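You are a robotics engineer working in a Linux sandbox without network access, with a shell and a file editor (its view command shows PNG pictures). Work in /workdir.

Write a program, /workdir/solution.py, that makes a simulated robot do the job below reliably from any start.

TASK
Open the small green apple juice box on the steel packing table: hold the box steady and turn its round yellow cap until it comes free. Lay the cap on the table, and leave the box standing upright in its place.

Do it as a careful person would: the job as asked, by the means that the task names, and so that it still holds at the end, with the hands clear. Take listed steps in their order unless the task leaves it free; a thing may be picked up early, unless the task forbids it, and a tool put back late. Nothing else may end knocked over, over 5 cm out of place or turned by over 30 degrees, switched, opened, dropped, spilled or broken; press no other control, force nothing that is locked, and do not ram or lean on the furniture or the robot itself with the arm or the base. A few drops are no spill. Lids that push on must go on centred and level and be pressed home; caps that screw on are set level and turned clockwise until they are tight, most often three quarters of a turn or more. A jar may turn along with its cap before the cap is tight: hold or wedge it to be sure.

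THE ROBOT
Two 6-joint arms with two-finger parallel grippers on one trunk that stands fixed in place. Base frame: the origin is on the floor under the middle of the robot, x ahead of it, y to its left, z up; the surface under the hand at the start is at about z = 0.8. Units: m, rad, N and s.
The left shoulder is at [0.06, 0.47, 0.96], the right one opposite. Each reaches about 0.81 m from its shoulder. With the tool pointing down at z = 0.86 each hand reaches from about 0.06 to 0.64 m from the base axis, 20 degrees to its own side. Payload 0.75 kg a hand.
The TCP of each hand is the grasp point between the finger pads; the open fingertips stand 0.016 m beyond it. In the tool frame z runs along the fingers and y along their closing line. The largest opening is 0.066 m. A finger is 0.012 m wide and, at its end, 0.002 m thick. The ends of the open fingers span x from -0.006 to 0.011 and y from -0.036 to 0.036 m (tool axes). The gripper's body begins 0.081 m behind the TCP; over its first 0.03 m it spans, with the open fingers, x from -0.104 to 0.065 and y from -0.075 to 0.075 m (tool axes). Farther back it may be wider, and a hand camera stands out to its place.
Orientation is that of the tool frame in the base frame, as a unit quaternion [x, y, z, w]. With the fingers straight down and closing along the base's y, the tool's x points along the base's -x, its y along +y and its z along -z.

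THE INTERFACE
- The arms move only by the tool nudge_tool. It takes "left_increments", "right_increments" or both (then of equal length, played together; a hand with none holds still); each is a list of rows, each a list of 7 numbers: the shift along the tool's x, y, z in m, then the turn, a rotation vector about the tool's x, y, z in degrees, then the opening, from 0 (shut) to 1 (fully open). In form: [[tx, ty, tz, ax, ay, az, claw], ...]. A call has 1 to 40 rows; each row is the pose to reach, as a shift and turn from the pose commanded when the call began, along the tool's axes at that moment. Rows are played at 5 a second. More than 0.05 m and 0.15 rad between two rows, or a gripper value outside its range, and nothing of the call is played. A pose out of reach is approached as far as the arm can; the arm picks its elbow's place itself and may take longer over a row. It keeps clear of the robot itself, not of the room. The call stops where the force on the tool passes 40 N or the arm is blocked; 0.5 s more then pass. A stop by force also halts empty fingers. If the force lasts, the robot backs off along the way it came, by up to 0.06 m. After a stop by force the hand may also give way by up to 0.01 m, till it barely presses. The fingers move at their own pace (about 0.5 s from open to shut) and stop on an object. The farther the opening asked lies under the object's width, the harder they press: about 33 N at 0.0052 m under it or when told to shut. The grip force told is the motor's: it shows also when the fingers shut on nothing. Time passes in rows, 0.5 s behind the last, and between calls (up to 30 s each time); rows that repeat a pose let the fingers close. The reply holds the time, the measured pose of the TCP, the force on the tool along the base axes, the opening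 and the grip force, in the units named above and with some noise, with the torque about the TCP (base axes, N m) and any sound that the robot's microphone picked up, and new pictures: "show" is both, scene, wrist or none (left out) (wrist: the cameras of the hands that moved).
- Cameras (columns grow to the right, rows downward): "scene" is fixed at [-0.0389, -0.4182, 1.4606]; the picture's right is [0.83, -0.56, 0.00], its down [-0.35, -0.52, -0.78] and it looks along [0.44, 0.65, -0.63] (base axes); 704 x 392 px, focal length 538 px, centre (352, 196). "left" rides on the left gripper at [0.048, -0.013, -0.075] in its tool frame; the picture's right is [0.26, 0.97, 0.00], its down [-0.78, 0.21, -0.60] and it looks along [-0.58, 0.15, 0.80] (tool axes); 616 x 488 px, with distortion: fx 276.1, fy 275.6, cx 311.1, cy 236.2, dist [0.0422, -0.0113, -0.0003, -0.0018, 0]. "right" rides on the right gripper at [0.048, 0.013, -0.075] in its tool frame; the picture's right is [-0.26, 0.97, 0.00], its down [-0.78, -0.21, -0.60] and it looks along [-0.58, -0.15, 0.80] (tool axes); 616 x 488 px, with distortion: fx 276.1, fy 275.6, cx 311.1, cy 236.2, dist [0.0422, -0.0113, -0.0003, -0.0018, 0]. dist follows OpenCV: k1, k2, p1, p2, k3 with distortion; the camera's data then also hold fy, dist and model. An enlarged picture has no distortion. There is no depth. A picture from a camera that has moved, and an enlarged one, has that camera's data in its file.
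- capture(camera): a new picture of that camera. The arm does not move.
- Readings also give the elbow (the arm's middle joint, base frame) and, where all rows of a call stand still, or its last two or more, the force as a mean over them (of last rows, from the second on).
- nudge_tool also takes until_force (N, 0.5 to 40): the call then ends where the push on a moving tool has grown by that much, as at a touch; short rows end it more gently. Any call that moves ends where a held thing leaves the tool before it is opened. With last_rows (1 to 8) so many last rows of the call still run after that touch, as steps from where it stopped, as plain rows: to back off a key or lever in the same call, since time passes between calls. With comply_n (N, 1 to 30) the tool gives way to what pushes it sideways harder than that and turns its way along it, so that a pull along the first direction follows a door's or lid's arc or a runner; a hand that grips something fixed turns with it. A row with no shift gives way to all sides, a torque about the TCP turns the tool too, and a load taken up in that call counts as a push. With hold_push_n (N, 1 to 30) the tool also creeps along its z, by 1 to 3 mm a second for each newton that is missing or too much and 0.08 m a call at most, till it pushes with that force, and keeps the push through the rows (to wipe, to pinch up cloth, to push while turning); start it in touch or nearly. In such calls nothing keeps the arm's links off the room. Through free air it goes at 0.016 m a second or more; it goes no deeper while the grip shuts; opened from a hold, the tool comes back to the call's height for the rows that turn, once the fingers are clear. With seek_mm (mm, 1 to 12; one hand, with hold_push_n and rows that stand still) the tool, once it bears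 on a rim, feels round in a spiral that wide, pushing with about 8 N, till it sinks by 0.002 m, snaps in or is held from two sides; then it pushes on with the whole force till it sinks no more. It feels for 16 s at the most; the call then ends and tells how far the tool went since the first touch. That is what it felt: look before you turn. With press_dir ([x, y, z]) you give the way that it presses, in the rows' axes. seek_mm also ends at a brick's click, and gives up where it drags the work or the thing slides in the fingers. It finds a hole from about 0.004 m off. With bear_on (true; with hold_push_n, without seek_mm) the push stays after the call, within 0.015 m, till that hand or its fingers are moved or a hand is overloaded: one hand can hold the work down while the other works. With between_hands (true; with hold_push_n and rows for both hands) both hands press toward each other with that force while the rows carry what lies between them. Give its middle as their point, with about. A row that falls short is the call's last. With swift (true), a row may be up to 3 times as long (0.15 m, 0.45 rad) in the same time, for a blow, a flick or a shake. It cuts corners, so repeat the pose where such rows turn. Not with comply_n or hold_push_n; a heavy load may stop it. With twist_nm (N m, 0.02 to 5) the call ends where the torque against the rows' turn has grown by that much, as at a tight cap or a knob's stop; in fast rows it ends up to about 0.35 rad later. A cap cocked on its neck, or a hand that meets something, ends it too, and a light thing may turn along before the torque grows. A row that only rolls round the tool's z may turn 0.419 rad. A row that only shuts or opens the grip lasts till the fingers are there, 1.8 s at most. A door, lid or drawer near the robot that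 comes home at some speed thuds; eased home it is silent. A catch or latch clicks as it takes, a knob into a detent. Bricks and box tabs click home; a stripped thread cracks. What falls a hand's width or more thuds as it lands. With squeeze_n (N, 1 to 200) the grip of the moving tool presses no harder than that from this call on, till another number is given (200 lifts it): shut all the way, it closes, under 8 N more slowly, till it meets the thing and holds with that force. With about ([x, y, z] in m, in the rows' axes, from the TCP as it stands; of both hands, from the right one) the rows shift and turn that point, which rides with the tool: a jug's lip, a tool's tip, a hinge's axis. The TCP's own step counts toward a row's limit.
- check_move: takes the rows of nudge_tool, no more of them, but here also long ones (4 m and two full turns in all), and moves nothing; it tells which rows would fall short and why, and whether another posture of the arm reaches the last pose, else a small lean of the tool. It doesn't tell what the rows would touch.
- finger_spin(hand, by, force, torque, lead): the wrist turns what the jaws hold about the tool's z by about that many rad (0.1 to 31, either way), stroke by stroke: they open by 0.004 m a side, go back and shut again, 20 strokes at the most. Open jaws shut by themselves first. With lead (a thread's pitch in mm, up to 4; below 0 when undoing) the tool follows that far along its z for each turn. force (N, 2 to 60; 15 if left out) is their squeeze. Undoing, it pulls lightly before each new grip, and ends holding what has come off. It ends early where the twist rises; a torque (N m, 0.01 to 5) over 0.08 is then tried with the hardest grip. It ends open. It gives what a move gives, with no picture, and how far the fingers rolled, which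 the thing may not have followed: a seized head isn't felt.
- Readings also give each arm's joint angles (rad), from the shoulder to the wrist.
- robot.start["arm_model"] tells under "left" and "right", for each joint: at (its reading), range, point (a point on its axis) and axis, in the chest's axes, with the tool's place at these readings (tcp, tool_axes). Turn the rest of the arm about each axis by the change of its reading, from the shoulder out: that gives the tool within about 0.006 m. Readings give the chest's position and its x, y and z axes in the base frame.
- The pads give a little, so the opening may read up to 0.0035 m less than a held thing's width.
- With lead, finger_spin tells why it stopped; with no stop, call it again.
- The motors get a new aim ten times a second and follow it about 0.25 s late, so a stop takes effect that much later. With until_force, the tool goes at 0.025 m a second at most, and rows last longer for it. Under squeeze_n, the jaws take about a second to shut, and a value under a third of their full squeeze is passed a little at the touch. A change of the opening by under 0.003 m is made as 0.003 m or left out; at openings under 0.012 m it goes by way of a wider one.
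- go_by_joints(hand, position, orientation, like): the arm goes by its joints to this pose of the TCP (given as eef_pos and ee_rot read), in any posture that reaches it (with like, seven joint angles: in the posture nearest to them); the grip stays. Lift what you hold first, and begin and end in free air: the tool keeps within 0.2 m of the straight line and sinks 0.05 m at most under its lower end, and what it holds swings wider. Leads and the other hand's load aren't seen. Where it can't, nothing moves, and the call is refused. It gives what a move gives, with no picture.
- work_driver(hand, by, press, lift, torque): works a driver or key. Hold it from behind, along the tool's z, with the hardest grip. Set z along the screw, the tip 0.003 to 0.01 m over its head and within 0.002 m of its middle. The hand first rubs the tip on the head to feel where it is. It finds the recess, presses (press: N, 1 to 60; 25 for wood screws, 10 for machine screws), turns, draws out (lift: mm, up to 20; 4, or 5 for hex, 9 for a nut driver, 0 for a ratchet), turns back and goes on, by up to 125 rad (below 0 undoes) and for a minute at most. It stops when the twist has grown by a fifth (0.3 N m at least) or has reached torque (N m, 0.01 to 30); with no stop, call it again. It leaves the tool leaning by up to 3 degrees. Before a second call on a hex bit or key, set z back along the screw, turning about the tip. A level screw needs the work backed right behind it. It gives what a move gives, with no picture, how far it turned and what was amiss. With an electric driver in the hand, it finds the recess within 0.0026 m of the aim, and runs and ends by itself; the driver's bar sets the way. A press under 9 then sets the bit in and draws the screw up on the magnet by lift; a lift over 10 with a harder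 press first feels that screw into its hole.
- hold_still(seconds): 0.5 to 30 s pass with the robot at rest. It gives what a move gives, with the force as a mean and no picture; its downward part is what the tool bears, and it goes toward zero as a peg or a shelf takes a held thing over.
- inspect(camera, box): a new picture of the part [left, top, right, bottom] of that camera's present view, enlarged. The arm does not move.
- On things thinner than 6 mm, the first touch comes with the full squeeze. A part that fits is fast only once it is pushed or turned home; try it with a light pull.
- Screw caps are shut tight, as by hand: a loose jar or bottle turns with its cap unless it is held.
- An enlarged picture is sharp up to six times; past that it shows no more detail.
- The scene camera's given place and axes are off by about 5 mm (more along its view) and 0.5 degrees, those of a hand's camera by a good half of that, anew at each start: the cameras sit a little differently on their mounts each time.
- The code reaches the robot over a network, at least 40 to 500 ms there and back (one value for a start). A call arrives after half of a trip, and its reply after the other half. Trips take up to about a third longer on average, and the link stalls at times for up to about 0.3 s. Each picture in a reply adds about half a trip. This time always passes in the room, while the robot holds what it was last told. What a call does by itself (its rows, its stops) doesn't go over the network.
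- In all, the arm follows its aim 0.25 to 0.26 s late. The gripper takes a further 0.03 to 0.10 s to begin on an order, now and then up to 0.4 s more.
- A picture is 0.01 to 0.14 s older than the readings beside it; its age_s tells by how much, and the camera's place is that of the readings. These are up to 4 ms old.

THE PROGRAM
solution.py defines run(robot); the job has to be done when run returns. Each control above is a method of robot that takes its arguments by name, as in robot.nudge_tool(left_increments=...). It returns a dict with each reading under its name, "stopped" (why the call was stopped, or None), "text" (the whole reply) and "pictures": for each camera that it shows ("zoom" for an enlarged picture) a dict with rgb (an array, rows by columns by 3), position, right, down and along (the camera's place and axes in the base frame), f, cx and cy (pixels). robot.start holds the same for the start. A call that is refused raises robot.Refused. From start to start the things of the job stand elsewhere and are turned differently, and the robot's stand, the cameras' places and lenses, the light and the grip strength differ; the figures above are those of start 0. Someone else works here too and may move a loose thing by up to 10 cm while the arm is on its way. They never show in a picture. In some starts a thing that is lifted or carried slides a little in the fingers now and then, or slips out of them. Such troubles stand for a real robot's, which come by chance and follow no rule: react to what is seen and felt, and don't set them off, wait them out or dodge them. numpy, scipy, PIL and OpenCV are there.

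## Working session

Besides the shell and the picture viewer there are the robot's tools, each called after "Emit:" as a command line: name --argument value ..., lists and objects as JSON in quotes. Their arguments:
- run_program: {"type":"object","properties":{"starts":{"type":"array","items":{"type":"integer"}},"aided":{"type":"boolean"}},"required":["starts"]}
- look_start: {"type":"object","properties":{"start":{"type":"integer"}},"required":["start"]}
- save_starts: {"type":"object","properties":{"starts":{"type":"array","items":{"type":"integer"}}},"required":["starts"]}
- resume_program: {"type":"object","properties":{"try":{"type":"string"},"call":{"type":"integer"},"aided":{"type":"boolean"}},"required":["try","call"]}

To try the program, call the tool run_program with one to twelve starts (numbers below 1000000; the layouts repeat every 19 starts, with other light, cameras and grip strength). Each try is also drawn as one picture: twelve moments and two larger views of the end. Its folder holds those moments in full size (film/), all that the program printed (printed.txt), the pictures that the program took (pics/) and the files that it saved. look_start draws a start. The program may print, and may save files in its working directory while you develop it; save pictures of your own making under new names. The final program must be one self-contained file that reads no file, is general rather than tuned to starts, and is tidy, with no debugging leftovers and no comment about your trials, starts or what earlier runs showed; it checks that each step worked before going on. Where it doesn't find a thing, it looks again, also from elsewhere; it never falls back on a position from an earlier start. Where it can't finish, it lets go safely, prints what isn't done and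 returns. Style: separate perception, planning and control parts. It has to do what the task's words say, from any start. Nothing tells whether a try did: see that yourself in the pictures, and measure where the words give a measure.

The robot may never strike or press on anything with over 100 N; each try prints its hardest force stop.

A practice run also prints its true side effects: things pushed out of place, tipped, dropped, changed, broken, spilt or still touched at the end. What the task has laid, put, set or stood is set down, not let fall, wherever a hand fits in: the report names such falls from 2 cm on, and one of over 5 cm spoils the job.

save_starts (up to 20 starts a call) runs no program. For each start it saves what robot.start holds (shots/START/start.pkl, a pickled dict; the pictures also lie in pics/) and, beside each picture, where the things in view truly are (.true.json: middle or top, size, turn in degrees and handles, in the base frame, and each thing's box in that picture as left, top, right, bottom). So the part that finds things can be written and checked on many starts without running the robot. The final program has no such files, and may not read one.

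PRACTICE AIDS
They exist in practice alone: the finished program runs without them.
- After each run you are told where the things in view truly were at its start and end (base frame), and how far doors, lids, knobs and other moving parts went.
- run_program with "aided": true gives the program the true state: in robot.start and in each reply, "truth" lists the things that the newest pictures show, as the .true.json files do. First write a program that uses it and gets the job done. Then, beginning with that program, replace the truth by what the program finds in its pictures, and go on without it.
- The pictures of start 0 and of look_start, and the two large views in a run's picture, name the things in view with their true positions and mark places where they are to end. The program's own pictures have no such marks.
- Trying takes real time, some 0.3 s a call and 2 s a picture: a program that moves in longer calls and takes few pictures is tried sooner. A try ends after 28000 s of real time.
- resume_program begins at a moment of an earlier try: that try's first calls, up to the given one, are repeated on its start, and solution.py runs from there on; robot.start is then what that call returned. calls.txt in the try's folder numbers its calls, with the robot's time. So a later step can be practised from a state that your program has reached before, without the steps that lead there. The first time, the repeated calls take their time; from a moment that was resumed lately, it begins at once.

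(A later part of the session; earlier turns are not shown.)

Emit:
run_program --starts '[600017,600024,600025,600026,600027,600028,600029,600030,600031,600032,600033,600034]' --aided true

```text
start 600017: the program ran to its end; ended at 122 s after 119 calls; force stops 0; side effects: none; picture: runs/049_start600017/film.png
truly, at the start (base frame, m): juice box middle [0.333, -0.132, 0.859], turned 176.0 degrees; lid middle [0.333, -0.132, 0.916], turned 176.0 degrees; rubber stamp middle [0.51, 0.07, 0.839], turned -90.0 degrees; tare key middle [0.517, 0.17, 0.841], slid to -0.0 (shut 0.0, open 0.002); packing slip middle [0.52, -0.03, 0.8], turned -90.0 degrees; marker pen middle [0.472, 0.25, 0.809], turned -90.0 degrees; void slip middle [0.51, -0.17, 0.8], its own corners [[0.468, -0.11, 0.8], [0.477, -0.235, 0.8], [0.552, -0.23, 0.8], [0.543, -0.105, 0.8]], 100% lying open; label roll middle [0.58, -0.15, 0.838], turned -90.0 degrees; print key middle [0.677, -0.045, 0.89], slid to -0.0 (shut 0.0, open 0.002)
truly, at the end (base frame, m): juice box middle [0.335, -0.134, 0.859], turned 174.0 degrees; rubber stamp middle [0.51, 0.07, 0.839], turned -90.0 degrees; tare key middle [0.517, 0.17, 0.841], slid to -0.0 (shut 0.0, open 0.002); lid middle [0.314, -0.23, 0.814], turned 94.0 degrees; packing slip middle [0.52, -0.03, 0.8], turned -90.0 degrees; marker pen middle [0.472, 0.25, 0.809], turned -90.0 degrees; void slip middle [0.51, -0.17, 0.8], its own corners [[0.468, -0.11, 0.8], [0.477, -0.235, 0.8], [0.552, -0.23, 0.8], [0.543, -0.105, 0.8]], 100% lying open; label roll middle [0.58, -0.15, 0.838], turned -90.0 degrees; print key middle [0.677, -0.045, 0.89], slid to -0.0 (shut 0.0, open 0.002)
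truly, parts that move: tare key slides from 0 (shut) to 2 (open) mm: -0 at the start, -0 to -0 on the way, -0 at the end; print key slides from 0 (shut) to 2 (open) mm: -0 at the start, -0 to -0 on the way, -0 at the end; printer lid turns from 0 (shut) to 100 (open) degrees: -0 at the start, -0 to -0 on the way, -0 at the end
Note: fault drop_pull:3
Note: INJECTED drop at [ 338.5 -128.4  957.2] 0.0
Not done: laying the cap on the table (the cap is off the box, but is not seen lying on the table).

start 600024: the program ran to its end; ended at 152 s after 122 calls; force stops 0; side effects: none; picture: runs/049_start600024/film.png
truly, at the start (base frame, m): juice box middle [0.35, 0.116, 0.859], turned -170.0 degrees; lid middle [0.35, 0.116, 0.916], turned -170.0 degrees; rubber stamp middle [0.51, 0.12, 0.839], turned -90.0 degrees; packing slip middle [0.52, 0.02, 0.8], turned -90.0 degrees; void slip middle [0.51, -0.12, 0.8], its own corners [[0.468, -0.06, 0.8], [0.477, -0.185, 0.8], [0.552, -0.18, 0.8], [0.543, -0.055, 0.8]], 100% lying open; label roll middle [0.58, -0.1, 0.838], turned -90.0 degrees; tare key middle [0.517, 0.22, 0.841], slid to -0.0 (shut 0.0, open 0.002); marker pen middle [0.472, 0.3, 0.809], turned -90.0 degrees; print key middle [0.677, 0.005, 0.89], slid to -0.0 (shut 0.0, open 0.002)
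truly, at the end (base frame, m): 
truly, parts that move: tare key slides from 0 (shut) to 2 (open) mm: -0 at the start, -0 to -0 on the way, -0 at the end; print key slides from 0 (shut) to 2 (open) mm: -0 at the start, -0 to -0 on the way, -0 at the end; printer lid turns from 0 (shut) to 100 (open) degrees: -0 at the start, -0 to -0 on the way, -0 at the end; long parcel carton right flap turns from 90 (shut) to -10 (open) degrees: 0 at the start, 0 to 0 on the way, 0 at the end; tape gun roller turns from 0 (shut) to 360 (open) degrees: 0 at the start, 0 to 0 on the way, 0 at the end; tape gun roll turns from 0 (shut) to 360 (open) degrees: -0 at the start, -0 to -0 on the way, -0 at the end
Note: fault place:-0.07:0.06
Note: INJECTED drop at [283.5 175.8 966.1] 0.0
Done: the box stands open in its place and its cap lies on the table.

start 600025: the program ran to its end; ended at 143 s after 124 calls; force stops 0; side effects: none; picture: runs/049_start600025/film.png
truly, at the start (base frame, m): juice box middle [0.398, 0.092, 0.859], turned -99.0 degrees; lid middle [0.398, 0.092, 0.916], turned -99.0 degrees; void slip middle [0.51, -0.12, 0.8], its own corners [[0.468, -0.06, 0.8], [0.477, -0.185, 0.8], [0.552, -0.18, 0.8], [0.543, -0.055, 0.8]], 100% lying open; packing slip middle [0.52, 0.02, 0.8], turned -90.0 degrees; label roll middle [0.58, -0.1, 0.838], turned -90.0 degrees; rubber stamp middle [0.51, 0.12, 0.839], turned -90.0 degrees; tare key middle [0.517, 0.22, 0.841], slid to -0.0 (shut 0.0, open 0.002); marker pen middle [0.472, 0.3, 0.809], turned -90.0 degrees; print key middle [0.677, 0.005, 0.89], slid to -0.0 (shut 0.0, open 0.002); nut bag middle [0.6, -0.28, 0.815]; ink pad middle [0.715, -0.135, 0.808], turned -90.0 degrees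; label printer middle [0.727, 0.04, 0.844], turned -90.0 degrees; parcel scale middle [0.638, 0.3, 0.826], turned -90.0 degrees; printer lid middle [0.763, 0.04, 0.903], turned to -0.0 degrees (shut 0.0, open 100.0)
truly, at the end (base frame, m): juice box middle [0.4, 0.095, 0.859], turned -96.0 degrees; void slip middle [0.51, -0.12, 0.8], its own corners [[0.468, -0.06, 0.8], [0.477, -0.185, 0.8], [0.552, -0.18, 0.8], [0.543, -0.055, 0.8]], 100% lying open; packing slip middle [0.52, 0.02, 0.8], turned -90.0 degrees; label roll middle [0.58, -0.1, 0.838], turned -90.0 degrees; lid middle [0.352, 0.223, 0.805], turned 55.0 degrees; rubber stamp middle [0.51, 0.12, 0.839], turned -90.0 degrees; tare key middle [0.517, 0.22, 0.841], slid to -0.0 (shut 0.0, open 0.002); marker pen middle [0.472, 0.3, 0.809], turned -90.0 degrees; print key middle [0.677, 0.005, 0.89], slid to -0.0 (shut 0.0, open 0.002); nut bag middle [0.6, -0.28, 0.815]; ink pad middle [0.715, -0.135, 0.808], turned -90.0 degrees; label printer middle [0.727, 0.04, 0.844], turned -90.0 degrees; parcel scale middle [0.638, 0.3, 0.826], turned -90.0 degrees; printer lid middle [0.763, 0.04, 0.903], turned to -0.0 degrees (shut 0.0, open 100.0)
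truly, parts that move: tare key slides from 0 (shut) to 2 (open) mm: -0 at the start, -0 to -0 on the way, -0 at the end; print key slides from 0 (shut) to 2 (open) mm: -0 at the start, -0 to -0 on the way, -0 at the end; printer lid turns from 0 (shut) to 100 (open) degrees: -0 at the start, -0 to -0 on the way, -0 at the end; long parcel carton right flap turns from 90 (shut) to -10 (open) degrees: 0 at the start, 0 to 0 on the way, 0 at the end; tape gun roll turns from 0 (shut) to 360 (open) degrees: -0 at the start, -0 to -0 on the way, -0 at the end; tape gun roller turns from 0 (shut) to 360 (open) degrees: 0 at the start, 0 to 0 on the way, 0 at the end; sealer arm turns from -22 (shut) to 1 (open) degrees: -22 at the start, -22 to -22 on the way, -22 at the end; sealer timer dial turns from -90 (shut) to 90 (open) degrees: 30 at the start, 30 to 30 on the way, 30 at the end
Note: fault place:-0.07:-0.07
Note: INJECTED drop at [337.1  11.6 962.6] 0.0
Done: the box stands open in its place and its cap lies on the table.

start 600026: the program ran to its end; ended at 118 s after 117 calls; force stops 1, the hardest at 42 N; side effects: none; picture: runs/049_start600026/film.png
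truly, at the start (base frame, m): juice box middle [0.24, 0.132, 0.859], turned 85.0 degrees; tape gun roll middle [0.575, -0.54, 0.888], turned to -0.0 degrees (shut 0.0, open 360.0); tape gun roller middle [0.518, -0.54, 0.812], turned to 0.0 degrees (shut 0.0, open 360.0); lid middle [0.24, 0.132, 0.916], turned 85.0 degrees; marker pen middle [0.472, 0.35, 0.809], turned -90.0 degrees; tape gun middle [0.616, -0.54, 0.85], turned 0.0 degrees; tare key middle [0.517, 0.27, 0.841], slid to -0.0 (shut 0.0, open 0.002); long parcel carton right flap middle [0.397, 0.711, 1.049], turned to 0.0 degrees (shut 90.0, open -10.0); nut bag middle [0.6, -0.23, 0.815]; sealer timer dial middle [0.731, -0.435, 0.813], turned to 30.0 degrees (shut -90.0, open 90.0); parcel scale middle [0.638, 0.35, 0.826], turned -90.0 degrees; sealer arm middle [0.78, -0.328, 0.917], turned to -22.0 degrees (shut -22.0, open 1.0); bag sealer middle [0.782, -0.37, 0.841], turned -90.0 degrees
truly, at the end (base frame, m): juice box middle [0.263, 0.128, 0.859], turned 88.0 degrees; tape gun roll middle [0.575, -0.54, 0.888], turned to -0.0 degrees (shut 0.0, open 360.0); tape gun roller middle [0.518, -0.54, 0.812], turned to 0.0 degrees (shut 0.0, open 360.0); marker pen middle [0.472, 0.35, 0.809], turned -90.0 degrees; tape gun middle [0.616, -0.54, 0.85], turned 0.0 degrees; tare key middle [0.517, 0.27, 0.841], slid to -0.0 (shut 0.0, open 0.002); nut bag middle [0.6, -0.23, 0.815]; rubber stamp middle [0.51, 0.17, 0.839], turned -90.0 degrees; sealer timer dial middle [0.731, -0.435, 0.813], turned to 30.0 degrees (shut -90.0, open 90.0); parcel scale middle [0.638, 0.35, 0.826], turned -90.0 degrees; sealer arm middle [0.78, -0.328, 0.917], turned to -22.0 degrees (shut -22.0, open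 1.0); bag sealer middle [0.782, -0.37, 0.841], turned -90.0 degrees
truly, parts that move: tape gun roll turns from 0 (shut) to 360 (open) degrees: -0 at the start, -0 to -0 on the way, -0 at the end; tape gun roller turns from 0 (shut) to 360 (open) degrees: 0 at the start, 0 to 0 on the way, 0 at the end; tare key slides from 0 (shut) to 2 (open) mm: -0 at the start, -0 to -0 on the way, -0 at the end; long parcel carton right flap turns from 90 (shut) to -10 (open) degrees: 0 at the start, 0 to 0 on the way, 0 at the end; sealer timer dial turns from -90 (shut) to 90 (open) degrees: 30 at the start, 30 to 30 on the way, 30 at the end; sealer arm turns from -22 (shut) to 1 (open) degrees: -22 at the start, -22 to -22 on the way, -22 at the end; long parcel carton front flap turns from 90 (shut) to -10 (open) degrees: -10 at the start, -10 to -10 on the way, -10 at the end; print key slides from 0 (shut) to 2 (open) mm: -0 at the start, -0 to -0 on the way, -0 at the end
Note: fault place:0.0:-0.1
Note: INJECTED drop at [243.7  38.6 968.4] 0.0217
Not done: laying the cap on the table (the cap is off the box, but is not seen lying on the table).

start 600027: the program ran to its end; ended at 124 s after 116 calls; force stops 0; side effects: none; picture: runs/049_start600027/film.png
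truly, at the start (base frame, m): juice box middle [0.382, -0.19, 0.859], turned -42.0 degrees; lid middle [0.382, -0.19, 0.916], turned -42.0 degrees; rubber stamp middle [0.51, 0.07, 0.839], turned -90.0 degrees; packing slip middle [0.52, -0.03, 0.8], turned -90.0 degrees; tare key middle [0.517, 0.17, 0.841], slid to -0.0 (shut 0.0, open 0.002); void slip middle [0.51, -0.17, 0.8], its own corners [[0.468, -0.11, 0.8], [0.477, -0.235, 0.8], [0.552, -0.23, 0.8], [0.543, -0.105, 0.8]], 100% lying open; nut bag middle [0.6, -0.33, 0.815]; label roll middle [0.58, -0.15, 0.838], turned -90.0 degrees; marker pen middle [0.472, 0.25, 0.809], turned -90.0 degrees; print key middle [0.677, -0.045, 0.89], slid to -0.0 (shut 0.0, open 0.002); tape gun roll middle [0.575, -0.64, 0.888], turned to -0.0 degrees (shut 0.0, open 360.0)
truly, at the end (base frame, m): juice box middle [0.385, -0.193, 0.859], turned -45.0 degrees; rubber stamp middle [0.51, 0.07, 0.839], turned -90.0 degrees; packing slip middle [0.52, -0.03, 0.8], turned -90.0 degrees; tare key middle [0.517, 0.17, 0.841], slid to -0.0 (shut 0.0, open 0.002); void slip middle [0.51, -0.17, 0.8], its own corners [[0.468, -0.11, 0.8], [0.477, -0.235, 0.8], [0.552, -0.23, 0.8], [0.543, -0.105, 0.8]], 100% lying open; nut bag middle [0.6, -0.33, 0.815]; label roll middle [0.58, -0.15, 0.838], turned -90.0 degrees; marker pen middle [0.472, 0.25, 0.809], turned -90.0 degrees; print key middle [0.677, -0.045, 0.89], slid to -0.0 (shut 0.0, open 0.002); tape gun roll middle [0.575, -0.64, 0.888], turned to -0.0 degrees (shut 0.0, open 360.0)
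truly, parts that move: tare key slides from 0 (shut) to 2 (open) mm: -0 at the start, -0 to -0 on the way, -0 at the end; print key slides from 0 (shut) to 2 (open) mm: -0 at the start, -0 to -0 on the way, -0 at the end; tape gun roll turns from 0 (shut) to 360 (open) degrees: -0 at the start, -0 to -0 on the way, -0 at the end; tape gun roller turns from 0 (shut) to 360 (open) degrees: 0 at the start, 0 to 0 on the way, 0 at the end; printer lid turns from 0 (shut) to 100 (open) degrees: -0 at the start, -0 to -0 on the way, -0 at the end; sealer arm turns from -22 (shut) to 1 (open) degrees: -22 at the start, -22 to -22 on the way, -22 at the end; long parcel carton right flap turns from 90 (shut) to -10 (open) degrees: 0 at the start, 0 to 0 on the way, 0 at the end
Note: fault place:0.0:0.1
Note: INJECTED drop at [379.2 -85.1 963.8] 0.0
Not done: laying the cap on the table (the cap is off the box, but is not seen lying on the table).

start 600028: the program ran to its end; ended at 19 s after 24 calls; force stops 0; side effects: none; picture: runs/049_start600028/film.png
truly, at the start (base frame, m): juice box middle [0.241, 0.058, 0.859], turned 73.0 degrees; lid middle [0.241, 0.058, 0.916], turned 73.0 degrees; tare key middle [0.517, 0.27, 0.841], slid to -0.0 (shut 0.0, open 0.002); rubber stamp middle [0.51, 0.17, 0.839], turned -90.0 degrees; marker pen middle [0.472, 0.35, 0.809], turned -90.0 degrees; void slip middle [0.51, -0.07, 0.8], its own corners [[0.468, -0.01, 0.8], [0.477, -0.135, 0.8], [0.552, -0.13, 0.8], [0.543, -0.005, 0.8]], 100% lying open; label roll middle [0.58, -0.05, 0.838], turned -90.0 degrees; packing slip middle [0.52, 0.07, 0.8], turned -90.0 degrees; parcel scale middle [0.638, 0.35, 0.826], turned -90.0 degrees; nut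 bag middle [0.6, -0.23, 0.815]; print key middle [0.677, 0.055, 0.89], slid to -0.0 (shut 0.0, open 0.002); ink pad middle [0.715, -0.085, 0.808], turned -90.0 degrees; label printer middle [0.727, 0.09, 0.844], turned -90.0 degrees; printer lid middle [0.763, 0.09, 0.903], turned to -0.0 degrees (shut 0.0, open 100.0); label roll middle [0.762, 0.09, 0.847], turned -90.0 degrees
truly, at the end (base frame, m): juice box middle [0.241, 0.058, 0.859], turned 73.0 degrees; lid middle [0.241, 0.058, 0.916], turned 73.0 degrees; tare key middle [0.517, 0.27, 0.841], slid to -0.0 (shut 0.0, open 0.002); rubber stamp middle [0.51, 0.17, 0.839], turned -90.0 degrees; marker pen middle [0.472, 0.35, 0.809], turned -90.0 degrees; void slip middle [0.51, -0.07, 0.8], its own corners [[0.468, -0.01, 0.8], [0.477, -0.135, 0.8], [0.552, -0.13, 0.8], [0.543, -0.005, 0.8]], 100% lying open; label roll middle [0.58, -0.05, 0.838], turned -90.0 degrees; packing slip middle [0.52, 0.07, 0.8], turned -90.0 degrees; parcel scale middle [0.638, 0.35, 0.826], turned -90.0 degrees; nut bag middle [0.6, -0.23, 0.815]; print key middle [0.677, 0.055, 0.89], slid to -0.0 (shut 0.0, open 0.002); ink pad middle [0.715, -0.085, 0.808], turned -90.0 degrees; label printer middle [0.727, 0.09, 0.844], turned -90.0 degrees; printer lid middle [0.763, 0.09, 0.903], turned to -0.0 degrees (shut 0.0, open 100.0); label roll middle [0.762, 0.09, 0.847], turned -90.0 degrees
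truly, parts that move: tare key slides from 0 (shut) to 2 (open) mm: -0 at the start, -0 to -0 on the way, -0 at the end; print key slides from 0 (shut) to 2 (open) mm: -0 at the start, -0 to -0 on the way, -0 at the end; printer lid turns from 0 (shut) to 100 (open) degrees: -0 at the start, -0 to -0 on the way, -0 at the end; tape gun roll turns from 0 (shut) to 360 (open) degrees: -0 at the start, -0 to -0 on the way, -0 at the end; tape gun roller turns from 0 (shut) to 360 (open) degrees: 0 at the start, 0 to 0 on the way, 0 at the end; sealer arm turns from -22 (shut) to 1 (open) degrees: -22 at the start, -22 to -22 on the way, -22 at the end; sealer timer dial turns from -90 (shut) to 90 (open) degrees: 30 at the start, 30 to 30 on the way, 30 at the end
Note: fault blind
Not done: opening the box and laying its cap on the table (the box is not seen standing on the table).

start 600029: the program ran to its end; ended at 109 s after 93 calls; force stops 0; side effects: none; picture: runs/049_start600029/film.png
truly, at the start (base frame, m): juice box middle [0.371, -0.053, 0.859], turned 110.0 degrees; lid middle [0.371, -0.053, 0.916], turned 110.0 degrees; rubber stamp middle [0.51, 0.17, 0.839], turned -90.0 degrees; tare key middle [0.517, 0.27, 0.841], slid to -0.0 (shut 0.0, open 0.002); packing slip middle [0.52, 0.07, 0.8], turned -90.0 degrees; marker pen middle [0.472, 0.35, 0.809], turned -90.0 degrees; void slip middle [0.51, -0.07, 0.8], its own corners [[0.468, -0.01, 0.8], [0.477, -0.135, 0.8], [0.552, -0.13, 0.8], [0.543, -0.005, 0.8]], 100% lying open; label roll middle [0.58, -0.05, 0.838], turned -90.0 degrees; print key middle [0.677, 0.055, 0.89], slid to -0.0 (shut 0.0, open 0.002); nut bag middle [0.6, -0.23, 0.815]; label printer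 middle [0.727, 0.09, 0.844], turned -90.0 degrees; parcel scale middle [0.638, 0.35, 0.826], turned -90.0 degrees; printer lid middle [0.763, 0.09, 0.903], turned to -0.0 degrees (shut 0.0, open 100.0)
truly, at the end (base frame, m): juice box middle [0.373, -0.056, 0.859], turned 107.0 degrees; rubber stamp middle [0.51, 0.17, 0.839], turned -90.0 degrees; tare key middle [0.517, 0.27, 0.841], slid to -0.0 (shut 0.0, open 0.002); packing slip middle [0.52, 0.07, 0.8], turned -90.0 degrees; lid middle [0.347, -0.202, 0.805], turned -17.0 degrees; marker pen middle [0.472, 0.35, 0.809], turned -90.0 degrees; void slip middle [0.51, -0.07, 0.8], its own corners [[0.468, -0.01, 0.8], [0.477, -0.135, 0.8], [0.552, -0.13, 0.8], [0.543, -0.005, 0.8]], 100% lying open; label roll middle [0.58, -0.05, 0.838], turned -90.0 degrees; print key middle [0.677, 0.055, 0.89], slid to -0.0 (shut 0.0, open 0.002); label printer middle [0.727, 0.09, 0.844], turned -90.0 degrees; parcel scale middle [0.638, 0.35, 0.826], turned -90.0 degrees; nut bag middle [0.6, -0.23, 0.815]; printer lid middle [0.763, 0.09, 0.903], turned to -0.0 degrees (shut 0.0, open 100.0)
truly, parts that move: tare key slides from 0 (shut) to 2 (open) mm: -0 at the start, -0 to -0 on the way, -0 at the end; print key slides from 0 (shut) to 2 (open) mm: -0 at the start, -0 to -0 on the way, -0 at the end; printer lid turns from 0 (shut) to 100 (open) degrees: -0 at the start, -0 to -0 on the way, -0 at the end; tape gun roller turns from 0 (shut) to 360 (open) degrees: 0 at the start, 0 to 0 on the way, 0 at the end; tape gun roll turns from 0 (shut) to 360 (open) degrees: -0 at the start, -0 to -0 on the way, -0 at the end; sealer arm turns from -22 (shut) to 1 (open) degrees: -22 at the start, -22 to -22 on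 the way, -22 at the end
Note: fault blind
Done: the box stands open in its place and its cap lies on the table.

start 600030: the program ran to its end; ended at 168 s after 125 calls; force stops 0; side effects: none; picture: runs/049_start600030/film.png
truly, at the start (base frame, m): juice box middle [0.424, 0.099, 0.859], turned -36.0 degrees; lid middle [0.424, 0.099, 0.916], turned -36.0 degrees; marker pen middle [0.522, 0.3, 0.809], turned -90.0 degrees; tare key middle [0.567, 0.22, 0.841], slid to -0.0 (shut 0.0, open 0.002); long parcel carton right flap middle [0.447, 0.661, 1.049], turned to 0.0 degrees (shut 90.0, open -10.0); rubber stamp middle [0.56, 0.12, 0.839], turned -90.0 degrees; parcel scale middle [0.688, 0.3, 0.826], turned -90.0 degrees; void slip middle [0.56, -0.12, 0.8], its own corners [[0.518, -0.06, 0.8], [0.527, -0.185, 0.8], [0.602, -0.18, 0.8], [0.593, -0.055, 0.8]], 100% lying open; long parcel carton front flap middle [0.329, 0.74, 1.047], turned to -10.0 degrees (shut 90.0, open -10.0); packing slip middle [0.57, 0.02, 0.8], turned -90.0 degrees; label roll middle [0.63, -0.1, 0.838], turned -90.0 degrees; long parcel carton back flap middle [0.548, 0.758, 1.048], turned to -7.0 degrees (shut 90.0, open -10.0); long parcel carton middle [0.44, 0.749, 0.901], turned -85.0 degrees
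truly, at the end (base frame, m): juice box middle [0.423, 0.103, 0.859], turned -37.0 degrees; lid middle [0.392, 0.24, 0.805], turned 90.0 degrees; marker pen middle [0.522, 0.3, 0.809], turned -90.0 degrees; long parcel carton right flap middle [0.447, 0.661, 1.049], turned to 0.0 degrees (shut 90.0, open -10.0); tare key middle [0.567, 0.22, 0.841], slid to -0.0 (shut 0.0, open 0.002); rubber stamp middle [0.56, 0.12, 0.839], turned -90.0 degrees; parcel scale middle [0.688, 0.3, 0.826], turned -90.0 degrees; void slip middle [0.56, -0.12, 0.8], its own corners [[0.518, -0.06, 0.8], [0.527, -0.185, 0.8], [0.602, -0.18, 0.8], [0.593, -0.055, 0.8]], 100% lying open; long parcel carton front flap middle [0.329, 0.74, 1.047], turned to -10.0 degrees (shut 90.0, open -10.0); packing slip middle [0.57, 0.02, 0.8], turned -90.0 degrees; label roll middle [0.63, -0.1, 0.838], turned -90.0 degrees; long parcel carton back flap middle [0.548, 0.758, 1.048], turned to -7.0 degrees (shut 90.0, open -10.0); long parcel carton middle [0.44, 0.749, 0.901], turned -85.0 degrees
truly, parts that move: tare key slides from 0 (shut) to 2 (open) mm: -0 at the start, -0 to -0 on the way, -0 at the end; long parcel carton right flap turns from 90 (shut) to -10 (open) degrees: 0 at the start, 0 to 0 on the way, 0 at the end; long parcel carton front flap turns from 90 (shut) to -10 (open) degrees: -10 at the start, -10 to -10 on the way, -10 at the end; long parcel carton back flap turns from 90 (shut) to -10 (open) degrees: -7 at the start, -7 to -7 on the way, -7 at the end; print key slides from 0 (shut) to 2 (open) mm: -0 at the start, -0 to -0 on the way, -0 at the end; printer lid turns from 0 (shut) to 100 (open) degrees: -0 at the start, -0 to -0 on the way, -0 at the end; tape gun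 roll turns from 0 (shut) to 360 (open) degrees: -0 at the start, -0 to -0 on the way, -0 at the end
Note: fault drop_pull:3
Note: INJECTED drop at [425.  106.6 962.8] 0.0
Done: the box stands open in its place and its cap lies on the table.

start 600031: the program ran to its end; ended at 128 s after 109 calls; force stops 0; side effects: none; picture: runs/049_start600031/film.png
truly, at the start (base frame, m): juice box middle [0.429, -0.131, 0.859], turned -53.0 degrees; lid middle [0.429, -0.131, 0.916], turned -53.0 degrees; rubber stamp middle [0.51, 0.07, 0.839], turned -90.0 degrees; tare key middle [0.517, 0.17, 0.841], slid to -0.0 (shut 0.0, open 0.002); packing slip middle [0.52, -0.03, 0.8], turned -90.0 degrees; marker pen middle [0.472, 0.25, 0.809], turned -90.0 degrees; void slip middle [0.51, -0.17, 0.8], its own corners [[0.468, -0.11, 0.8], [0.477, -0.235, 0.8], [0.552, -0.23, 0.8], [0.543, -0.105, 0.8]], 100% lying open; label roll middle [0.58, -0.15, 0.838], turned -90.0 degrees; print key middle [0.677, -0.045, 0.89], slid to -0.0 (shut 0.0, open 0.002); parcel scale middle [0.638, 0.25, 0.826], turned -90.0 degrees; label printer middle [0.727, -0.01, 0.844], turned -90.0 degrees; nut bag middle [0.6, -0.33, 0.815]; printer lid middle [0.763, -0.01, 0.903], turned to -0.0 degrees (shut 0.0, open 100.0); label roll middle [0.762, -0.01, 0.847], turned -90.0 degrees
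truly, at the end (base frame, m): juice box middle [0.433, -0.134, 0.859], turned -53.0 degrees; rubber stamp middle [0.51, 0.07, 0.839], turned -90.0 degrees; tare key middle [0.517, 0.17, 0.841], slid to -0.0 (shut 0.0, open 0.002); packing slip middle [0.52, -0.03, 0.8], turned -90.0 degrees; marker pen middle [0.472, 0.25, 0.809], turned -90.0 degrees; lid middle [0.341, -0.276, 0.805], turned -69.0 degrees; void slip middle [0.51, -0.17, 0.8], its own corners [[0.468, -0.11, 0.8], [0.477, -0.235, 0.8], [0.552, -0.23, 0.8], [0.543, -0.105, 0.8]], 100% lying open; label roll middle [0.58, -0.15, 0.838], turned -90.0 degrees; print key middle [0.677, -0.045, 0.89], slid to -0.0 (shut 0.0, open 0.002); parcel scale middle [0.638, 0.25, 0.826], turned -90.0 degrees; label printer middle [0.727, -0.01, 0.844], turned -90.0 degrees; nut bag middle [0.6, -0.33, 0.815]; printer lid middle [0.763, -0.01, 0.903], turned to -0.0 degrees (shut 0.0, open 100.0); label roll middle [0.762, -0.01, 0.847], turned -90.0 degrees
truly, parts that move: tare key slides from 0 (shut) to 2 (open) mm: -0 at the start, -0 to -0 on the way, -0 at the end; print key slides from 0 (shut) to 2 (open) mm: -0 at the start, -0 to -0 on the way, -0 at the end; printer lid turns from 0 (shut) to 100 (open) degrees: -0 at the start, -0 to -0 on the way, -0 at the end; sealer arm turns from -22 (shut) to 1 (open) degrees: -22 at the start, -22 to -22 on the way, -22 at the end; tape gun roller turns from 0 (shut) to 360 (open) degrees: 0 at the start, 0 to 0 on the way, 0 at the end; tape gun roll turns from 0 (shut) to 360 (open) degrees: -0 at the start, -0 to -0 on the way, -0 at the end
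Note: fault drop_pull:2
Note: INJECTED drop at [ 436.3 -127.4  946.2] 0.0
Done: the box stands open in its place and its cap lies on the table.

start 600032: the program ran to its end; ended at 104 s after 79 calls; force stops 0; side effects: none; picture: runs/049_start600032/film.png
truly, at the start (base frame, m): juice box middle [0.391, 0.129, 0.859], turned 70.0 degrees; lid middle [0.391, 0.129, 0.916], turned 70.0 degrees; void slip middle [0.51, -0.07, 0.8], its own corners [[0.468, -0.01, 0.8], [0.477, -0.135, 0.8], [0.552, -0.13, 0.8], [0.543, -0.005, 0.8]], 100% lying open; tare key middle [0.517, 0.27, 0.841], slid to -0.0 (shut 0.0, open 0.002); marker pen middle [0.472, 0.35, 0.809], turned -90.0 degrees; packing slip middle [0.52, 0.07, 0.8], turned -90.0 degrees; label roll middle [0.58, -0.05, 0.838], turned -90.0 degrees; rubber stamp middle [0.51, 0.17, 0.839], turned -90.0 degrees; print key middle [0.677, 0.055, 0.89], slid to -0.0 (shut 0.0, open 0.002); nut bag middle [0.6, -0.23, 0.815]
truly, at the end (base frame, m): juice box middle [0.394, 0.131, 0.859], turned 72.0 degrees; void slip middle [0.51, -0.07, 0.8], its own corners [[0.468, -0.01, 0.8], [0.477, -0.135, 0.8], [0.552, -0.13, 0.8], [0.543, -0.005, 0.8]], 100% lying open; lid middle [0.373, 0.196, 0.805], turned 68.0 degrees; tare key middle [0.517, 0.27, 0.841], slid to -0.0 (shut 0.0, open 0.002); packing slip middle [0.52, 0.07, 0.8], turned -90.0 degrees; label roll middle [0.58, -0.05, 0.838], turned -90.0 degrees; marker pen middle [0.472, 0.35, 0.809], turned -90.0 degrees; rubber stamp middle [0.51, 0.17, 0.839], turned -90.0 degrees; print key middle [0.677, 0.055, 0.89], slid to -0.0 (shut 0.0, open 0.002); nut bag middle [0.6, -0.23, 0.815]
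truly, parts that move: tare key slides from 0 (shut) to 2 (open) mm: -0 at the start, -0 to -0 on the way, -0 at the end; print key slides from 0 (shut) to 2 (open) mm: -0 at the start, -0 to -0 on the way, -0 at the end; printer lid turns from 0 (shut) to 100 (open) degrees: -0 at the start, -0 to -0 on the way, -0 at the end; long parcel carton right flap turns from 90 (shut) to -10 (open) degrees: 0 at the start, 0 to 0 on the way, 0 at the end
Note: fault drop_carry:0.5
Note: INJECTED drop at [373.3 196.4 959.2] 0.0
Not done: laying the cap on the table (the cap slipped out, and lies where no hand fits in to take it up again).

start 600033: the program ran to its end; ended at 160 s after 133 calls; force stops 0; side effects: none; picture: runs/049_start600033/film.png
truly, at the start (base frame, m): juice box middle [0.338, -0.115, 0.859], turned -137.0 degrees; lid middle [0.338, -0.115, 0.916], turned -137.0 degrees; rubber stamp middle [0.51, 0.07, 0.839], turned -90.0 degrees; packing slip middle [0.52, -0.03, 0.8], turned -90.0 degrees; tare key middle [0.517, 0.17, 0.841], slid to -0.0 (shut 0.0, open 0.002); void slip middle [0.51, -0.17, 0.8], its own corners [[0.468, -0.11, 0.8], [0.477, -0.235, 0.8], [0.552, -0.23, 0.8], [0.543, -0.105, 0.8]], 100% lying open; label roll middle [0.58, -0.15, 0.838], turned -90.0 degrees; marker pen middle [0.472, 0.25, 0.809], turned -90.0 degrees; print key middle [0.677, -0.045, 0.89], slid to -0.0 (shut 0.0, open 0.002); label printer middle [0.727, -0.01, 0.844], turned -90.0 degrees; nut bag middle [0.6, -0.33, 0.815]; parcel scale middle [0.638, 0.25, 0.826], turned -90.0 degrees; printer lid middle [0.763, -0.01, 0.903], turned to -0.0 degrees (shut 0.0, open 100.0); label roll middle [0.762, -0.01, 0.847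], turned -90.0 degrees
truly, at the end (base frame, m): juice box middle [0.337, -0.116, 0.859], turned -139.0 degrees; rubber stamp middle [0.51, 0.07, 0.839], turned -90.0 degrees; packing slip middle [0.52, -0.03, 0.8], turned -90.0 degrees; tare key middle [0.517, 0.17, 0.841], slid to -0.0 (shut 0.0, open 0.002); lid middle [0.351, -0.319, 0.805], turned -149.0 degrees; void slip middle [0.51, -0.17, 0.8], its own corners [[0.468, -0.11, 0.8], [0.477, -0.235, 0.8], [0.552, -0.23, 0.8], [0.543, -0.105, 0.8]], 100% lying open; label roll middle [0.58, -0.15, 0.838], turned -90.0 degrees; marker pen middle [0.472, 0.25, 0.809], turned -90.0 degrees; print key middle [0.677, -0.045, 0.89], slid to -0.0 (shut 0.0, open 0.002); label printer middle [0.727, -0.01, 0.844], turned -90.0 degrees; nut bag middle [0.6, -0.33, 0.815]; parcel scale middle [0.638, 0.25, 0.826], turned -90.0 degrees; printer lid middle [0.763, -0.01, 0.903], turned to -0.0 degrees (shut 0.0, open 100.0); label roll middle [0.762, -0.01, 0.847], turned -90.0 degrees; ink pad middle [0.715, -0.185, 0.808], turned -90.0 degrees
truly, parts that move: tare key slides from 0 (shut) to 2 (open) mm: -0 at the start, -0 to -0 on the way, -0 at the end; print key slides from 0 (shut) to 2 (open) mm: -0 at the start, -0 to -0 on the way, -0 at the end; printer lid turns from 0 (shut) to 100 (open) degrees: -0 at the start, -0 to -0 on the way, -0 at the end; tape gun roller turns from 0 (shut) to 360 (open) degrees: 0 at the start, 0 to 0 on the way, 0 at the end; tape gun roll turns from 0 (shut) to 360 (open) degrees: -0 at the start, -0 to -0 on the way, -0 at the end; sealer arm turns from -22 (shut) to 1 (open) degrees: -22 at the start, -22 to -22 on the way, -22 at the end; sealer timer dial turns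 from -90 (shut) to 90 (open) degrees: 30 at the start, 30 to 30 on the way, 30 at the end
Note: fault blind
Note: fault drop_carry:1.0
Note: INJECTED drop at [ 351.  -250.3  960.9] 0.0
Done: the box stands open in its place and its cap lies on the table.

start 600034: the program ran to its end; ended at 138 s after 111 calls; force stops 0; side effects: none; picture: runs/049_start600034/film.png
truly, at the start (base frame, m): juice box middle [0.37, -0.074, 0.859], turned -5.0 degrees; lid middle [0.37, -0.074, 0.916], turned -5.0 degrees; rubber stamp middle [0.51, 0.07, 0.839], turned -90.0 degrees; tare key middle [0.517, 0.17, 0.841], slid to -0.0 (shut 0.0, open 0.002); packing slip middle [0.52, -0.03, 0.8], turned -90.0 degrees; marker pen middle [0.472, 0.25, 0.809], turned -90.0 degrees; void slip middle [0.51, -0.17, 0.8], its own corners [[0.468, -0.11, 0.8], [0.477, -0.235, 0.8], [0.552, -0.23, 0.8], [0.543, -0.105, 0.8]], 100% lying open; label roll middle [0.58, -0.15, 0.838], turned -90.0 degrees; print key middle [0.677, -0.045, 0.89], slid to -0.0 (shut 0.0, open 0.002); parcel scale middle [0.638, 0.25, 0.826], turned -90.0 degrees; label printer middle [0.727, -0.01, 0.844], turned -90.0 degrees; nut bag middle [0.6, -0.33, 0.815]
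truly, at the end (base frame, m): juice box middle [0.374, -0.078, 0.859], turned -5.0 degrees; rubber stamp middle [0.51, 0.07, 0.839], turned -90.0 degrees; tare key middle [0.517, 0.17, 0.841], slid to -0.0 (shut 0.0, open 0.002); marker pen middle [0.472, 0.25, 0.809], turned -90.0 degrees; packing slip middle [0.52, -0.03, 0.8], turned -90.0 degrees; lid middle [0.347, -0.202, 0.805], turned -125.0 degrees; void slip middle [0.51, -0.17, 0.8], its own corners [[0.468, -0.11, 0.8], [0.477, -0.235, 0.8], [0.552, -0.23, 0.8], [0.543, -0.105, 0.8]], 100% lying open; label roll middle [0.58, -0.15, 0.838], turned -90.0 degrees; print key middle [0.677, -0.045, 0.89], slid to -0.0 (shut 0.0, open 0.002); parcel scale middle [0.638, 0.25, 0.826], turned -90.0 degrees; label printer middle [0.727, -0.01, 0.844], turned -90.0 degrees; printer lid middle [0.763, -0.01, 0.903], turned to -0.0 degrees (shut 0.0, open 100.0)
truly, parts that move: tare key slides from 0 (shut) to 2 (open) mm: -0 at the start, -0 to -0 on the way, -0 at the end; print key slides from 0 (shut) to 2 (open) mm: -0 at the start, -0 to -0 on the way, -0 at the end; printer lid turns from 0 (shut) to 100 (open) degrees: -0 at the start, -0 to -0 on the way, -0 at the end
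Note: fault moved:0.0:0.08:2
Note: INJECTED offset
Note: INJECTED offset
Done: the box stands open in its place and its cap lies on the table.
```

```bash
cd /workdir; for s in 600026 600027 600017; do echo == $s; awk '/INJECTED/{f=1} f' runs/049_start$s/debug.txt | grep -E "TRUTH.*lid|stopped|thud|^cap" | cut -c1-230 | head -14; done; grep -n "stopped" runs/049_start600026/debug.txt | cut -c1-300; grep -E "Plan|box in hand" runs/049_start600026/debug.txt
```

```text
== 600026
      TRUTH juice box [0.257, 0.128, 0.859] yaw 88.0 tilt 1 lid [0.53, -0.02, 0.814] yaw 164.0 tilt 89
      TRUTH juice box [0.256, 0.129, 0.859] yaw 88.0 tilt 1 lid [0.53, -0.02, 0.814] yaw 164.0 tilt 89
      TRUTH juice box [0.255, 0.129, 0.859] yaw 88.0 tilt 1 lid [0.53, -0.02, 0.814] yaw 164.0 tilt 89
      TRUTH juice box [0.254, 0.129, 0.859] yaw 88.0 tilt 1 lid [0.53, -0.02, 0.814] yaw 164.0 tilt 89
      TRUTH juice box [0.263, 0.127, 0.864] yaw 88.0 tilt 1 lid [0.53, -0.02, 0.814] yaw 164.0 tilt 89
      TRUTH juice box [0.263, 0.128, 0.859] yaw 88.0 tilt 0 lid [0.53, -0.02, 0.814] yaw 164.0 tilt 89
cap [264.5  97.9 800. ] size 1.15 misfit 0.343
cap [262.8  97.5 800. ] size 1.22 misfit 0.292
== 600027
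      TRUTH juice box [0.385, -0.193, 0.859] yaw -45.0 tilt 0 lid [0.414, -0.175, 0.814] yaw 154.0 tilt 90
      TRUTH juice box [0.385, -0.193, 0.859] yaw -45.0 tilt 0 lid [0.414, -0.175, 0.814] yaw 154.0 tilt 90
cap [ 427.2 -154.9  800. ] size 0.61 misfit 0.245
      TRUTH juice box [0.385, -0.193, 0.859] yaw -45.0 tilt 0 lid [0.414, -0.175, 0.814] yaw 154.0 tilt 90
cap [ 390.9 -194.5  800. ] size 1.24 misfit 0.224
cap [ 390.9 -194.5  800. ] size 1.24 misfit 0.224
      TRUTH juice box [0.385, -0.193, 0.859] yaw -45.0 tilt 0 lid [0.414, -0.175, 0.814] yaw 154.0 tilt 90
== 600017
cap [ 321.9 -237.8  800. ] size 0.81 misfit 0.224
cap [ 321.6 -236.9  800. ] size 0.84 misfit 0.241
cap [ 321.3 -239.5  800. ] size 0.91 misfit 0.208
cap [ 320.5 -239.   800. ] size 0.95 misfit 0.202
cap [ 366.9 -175.8  800. ] size 1.18 misfit 0.161
cap [ 321.  -240.6  800. ] size 0.93 misfit 0.176
cap [ 366.9 -175.8  800. ] size 1.18 misfit 0.159
cap [ 320.5 -240.   800. ] size 0.96 misfit 0.182
cap [ 380.9 -154.1  800. ] size 1.32 misfit 0.392
cap [ 380.9 -154.5  800. ] size 1.34 misfit 0.372
cap [ 350.  -247.2  800. ] size 0.88 misfit 0.181
cap [ 350.  -247.2  800. ] size 0.89 misfit 0.179
cap [ 376.2 -166.8  800. ] size 0.68 misfit 0.210
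cap [ 325.6 -238.4  800. ] size 0.69 misfit 0.369
85:   #60 t72.0 nudge l n5  p[247.4  60.4 961.1] F[  7.3 -17.1   3.4] M[0.21, -0.01, -0.04] w26.6 g11 q6 0.03 stopped in row 5 (left hand): the force on the tool passed its limit at 42 N (the readings are from after the stop) (hand on the other arm); the commanded pose is now the measured one
Plan(holder='right', turner='left', heading=np.float64(1.5187354425926056), shift=array([-0.,  0., -0.]))
box in hand [-0.7  0.6  5.6]
```

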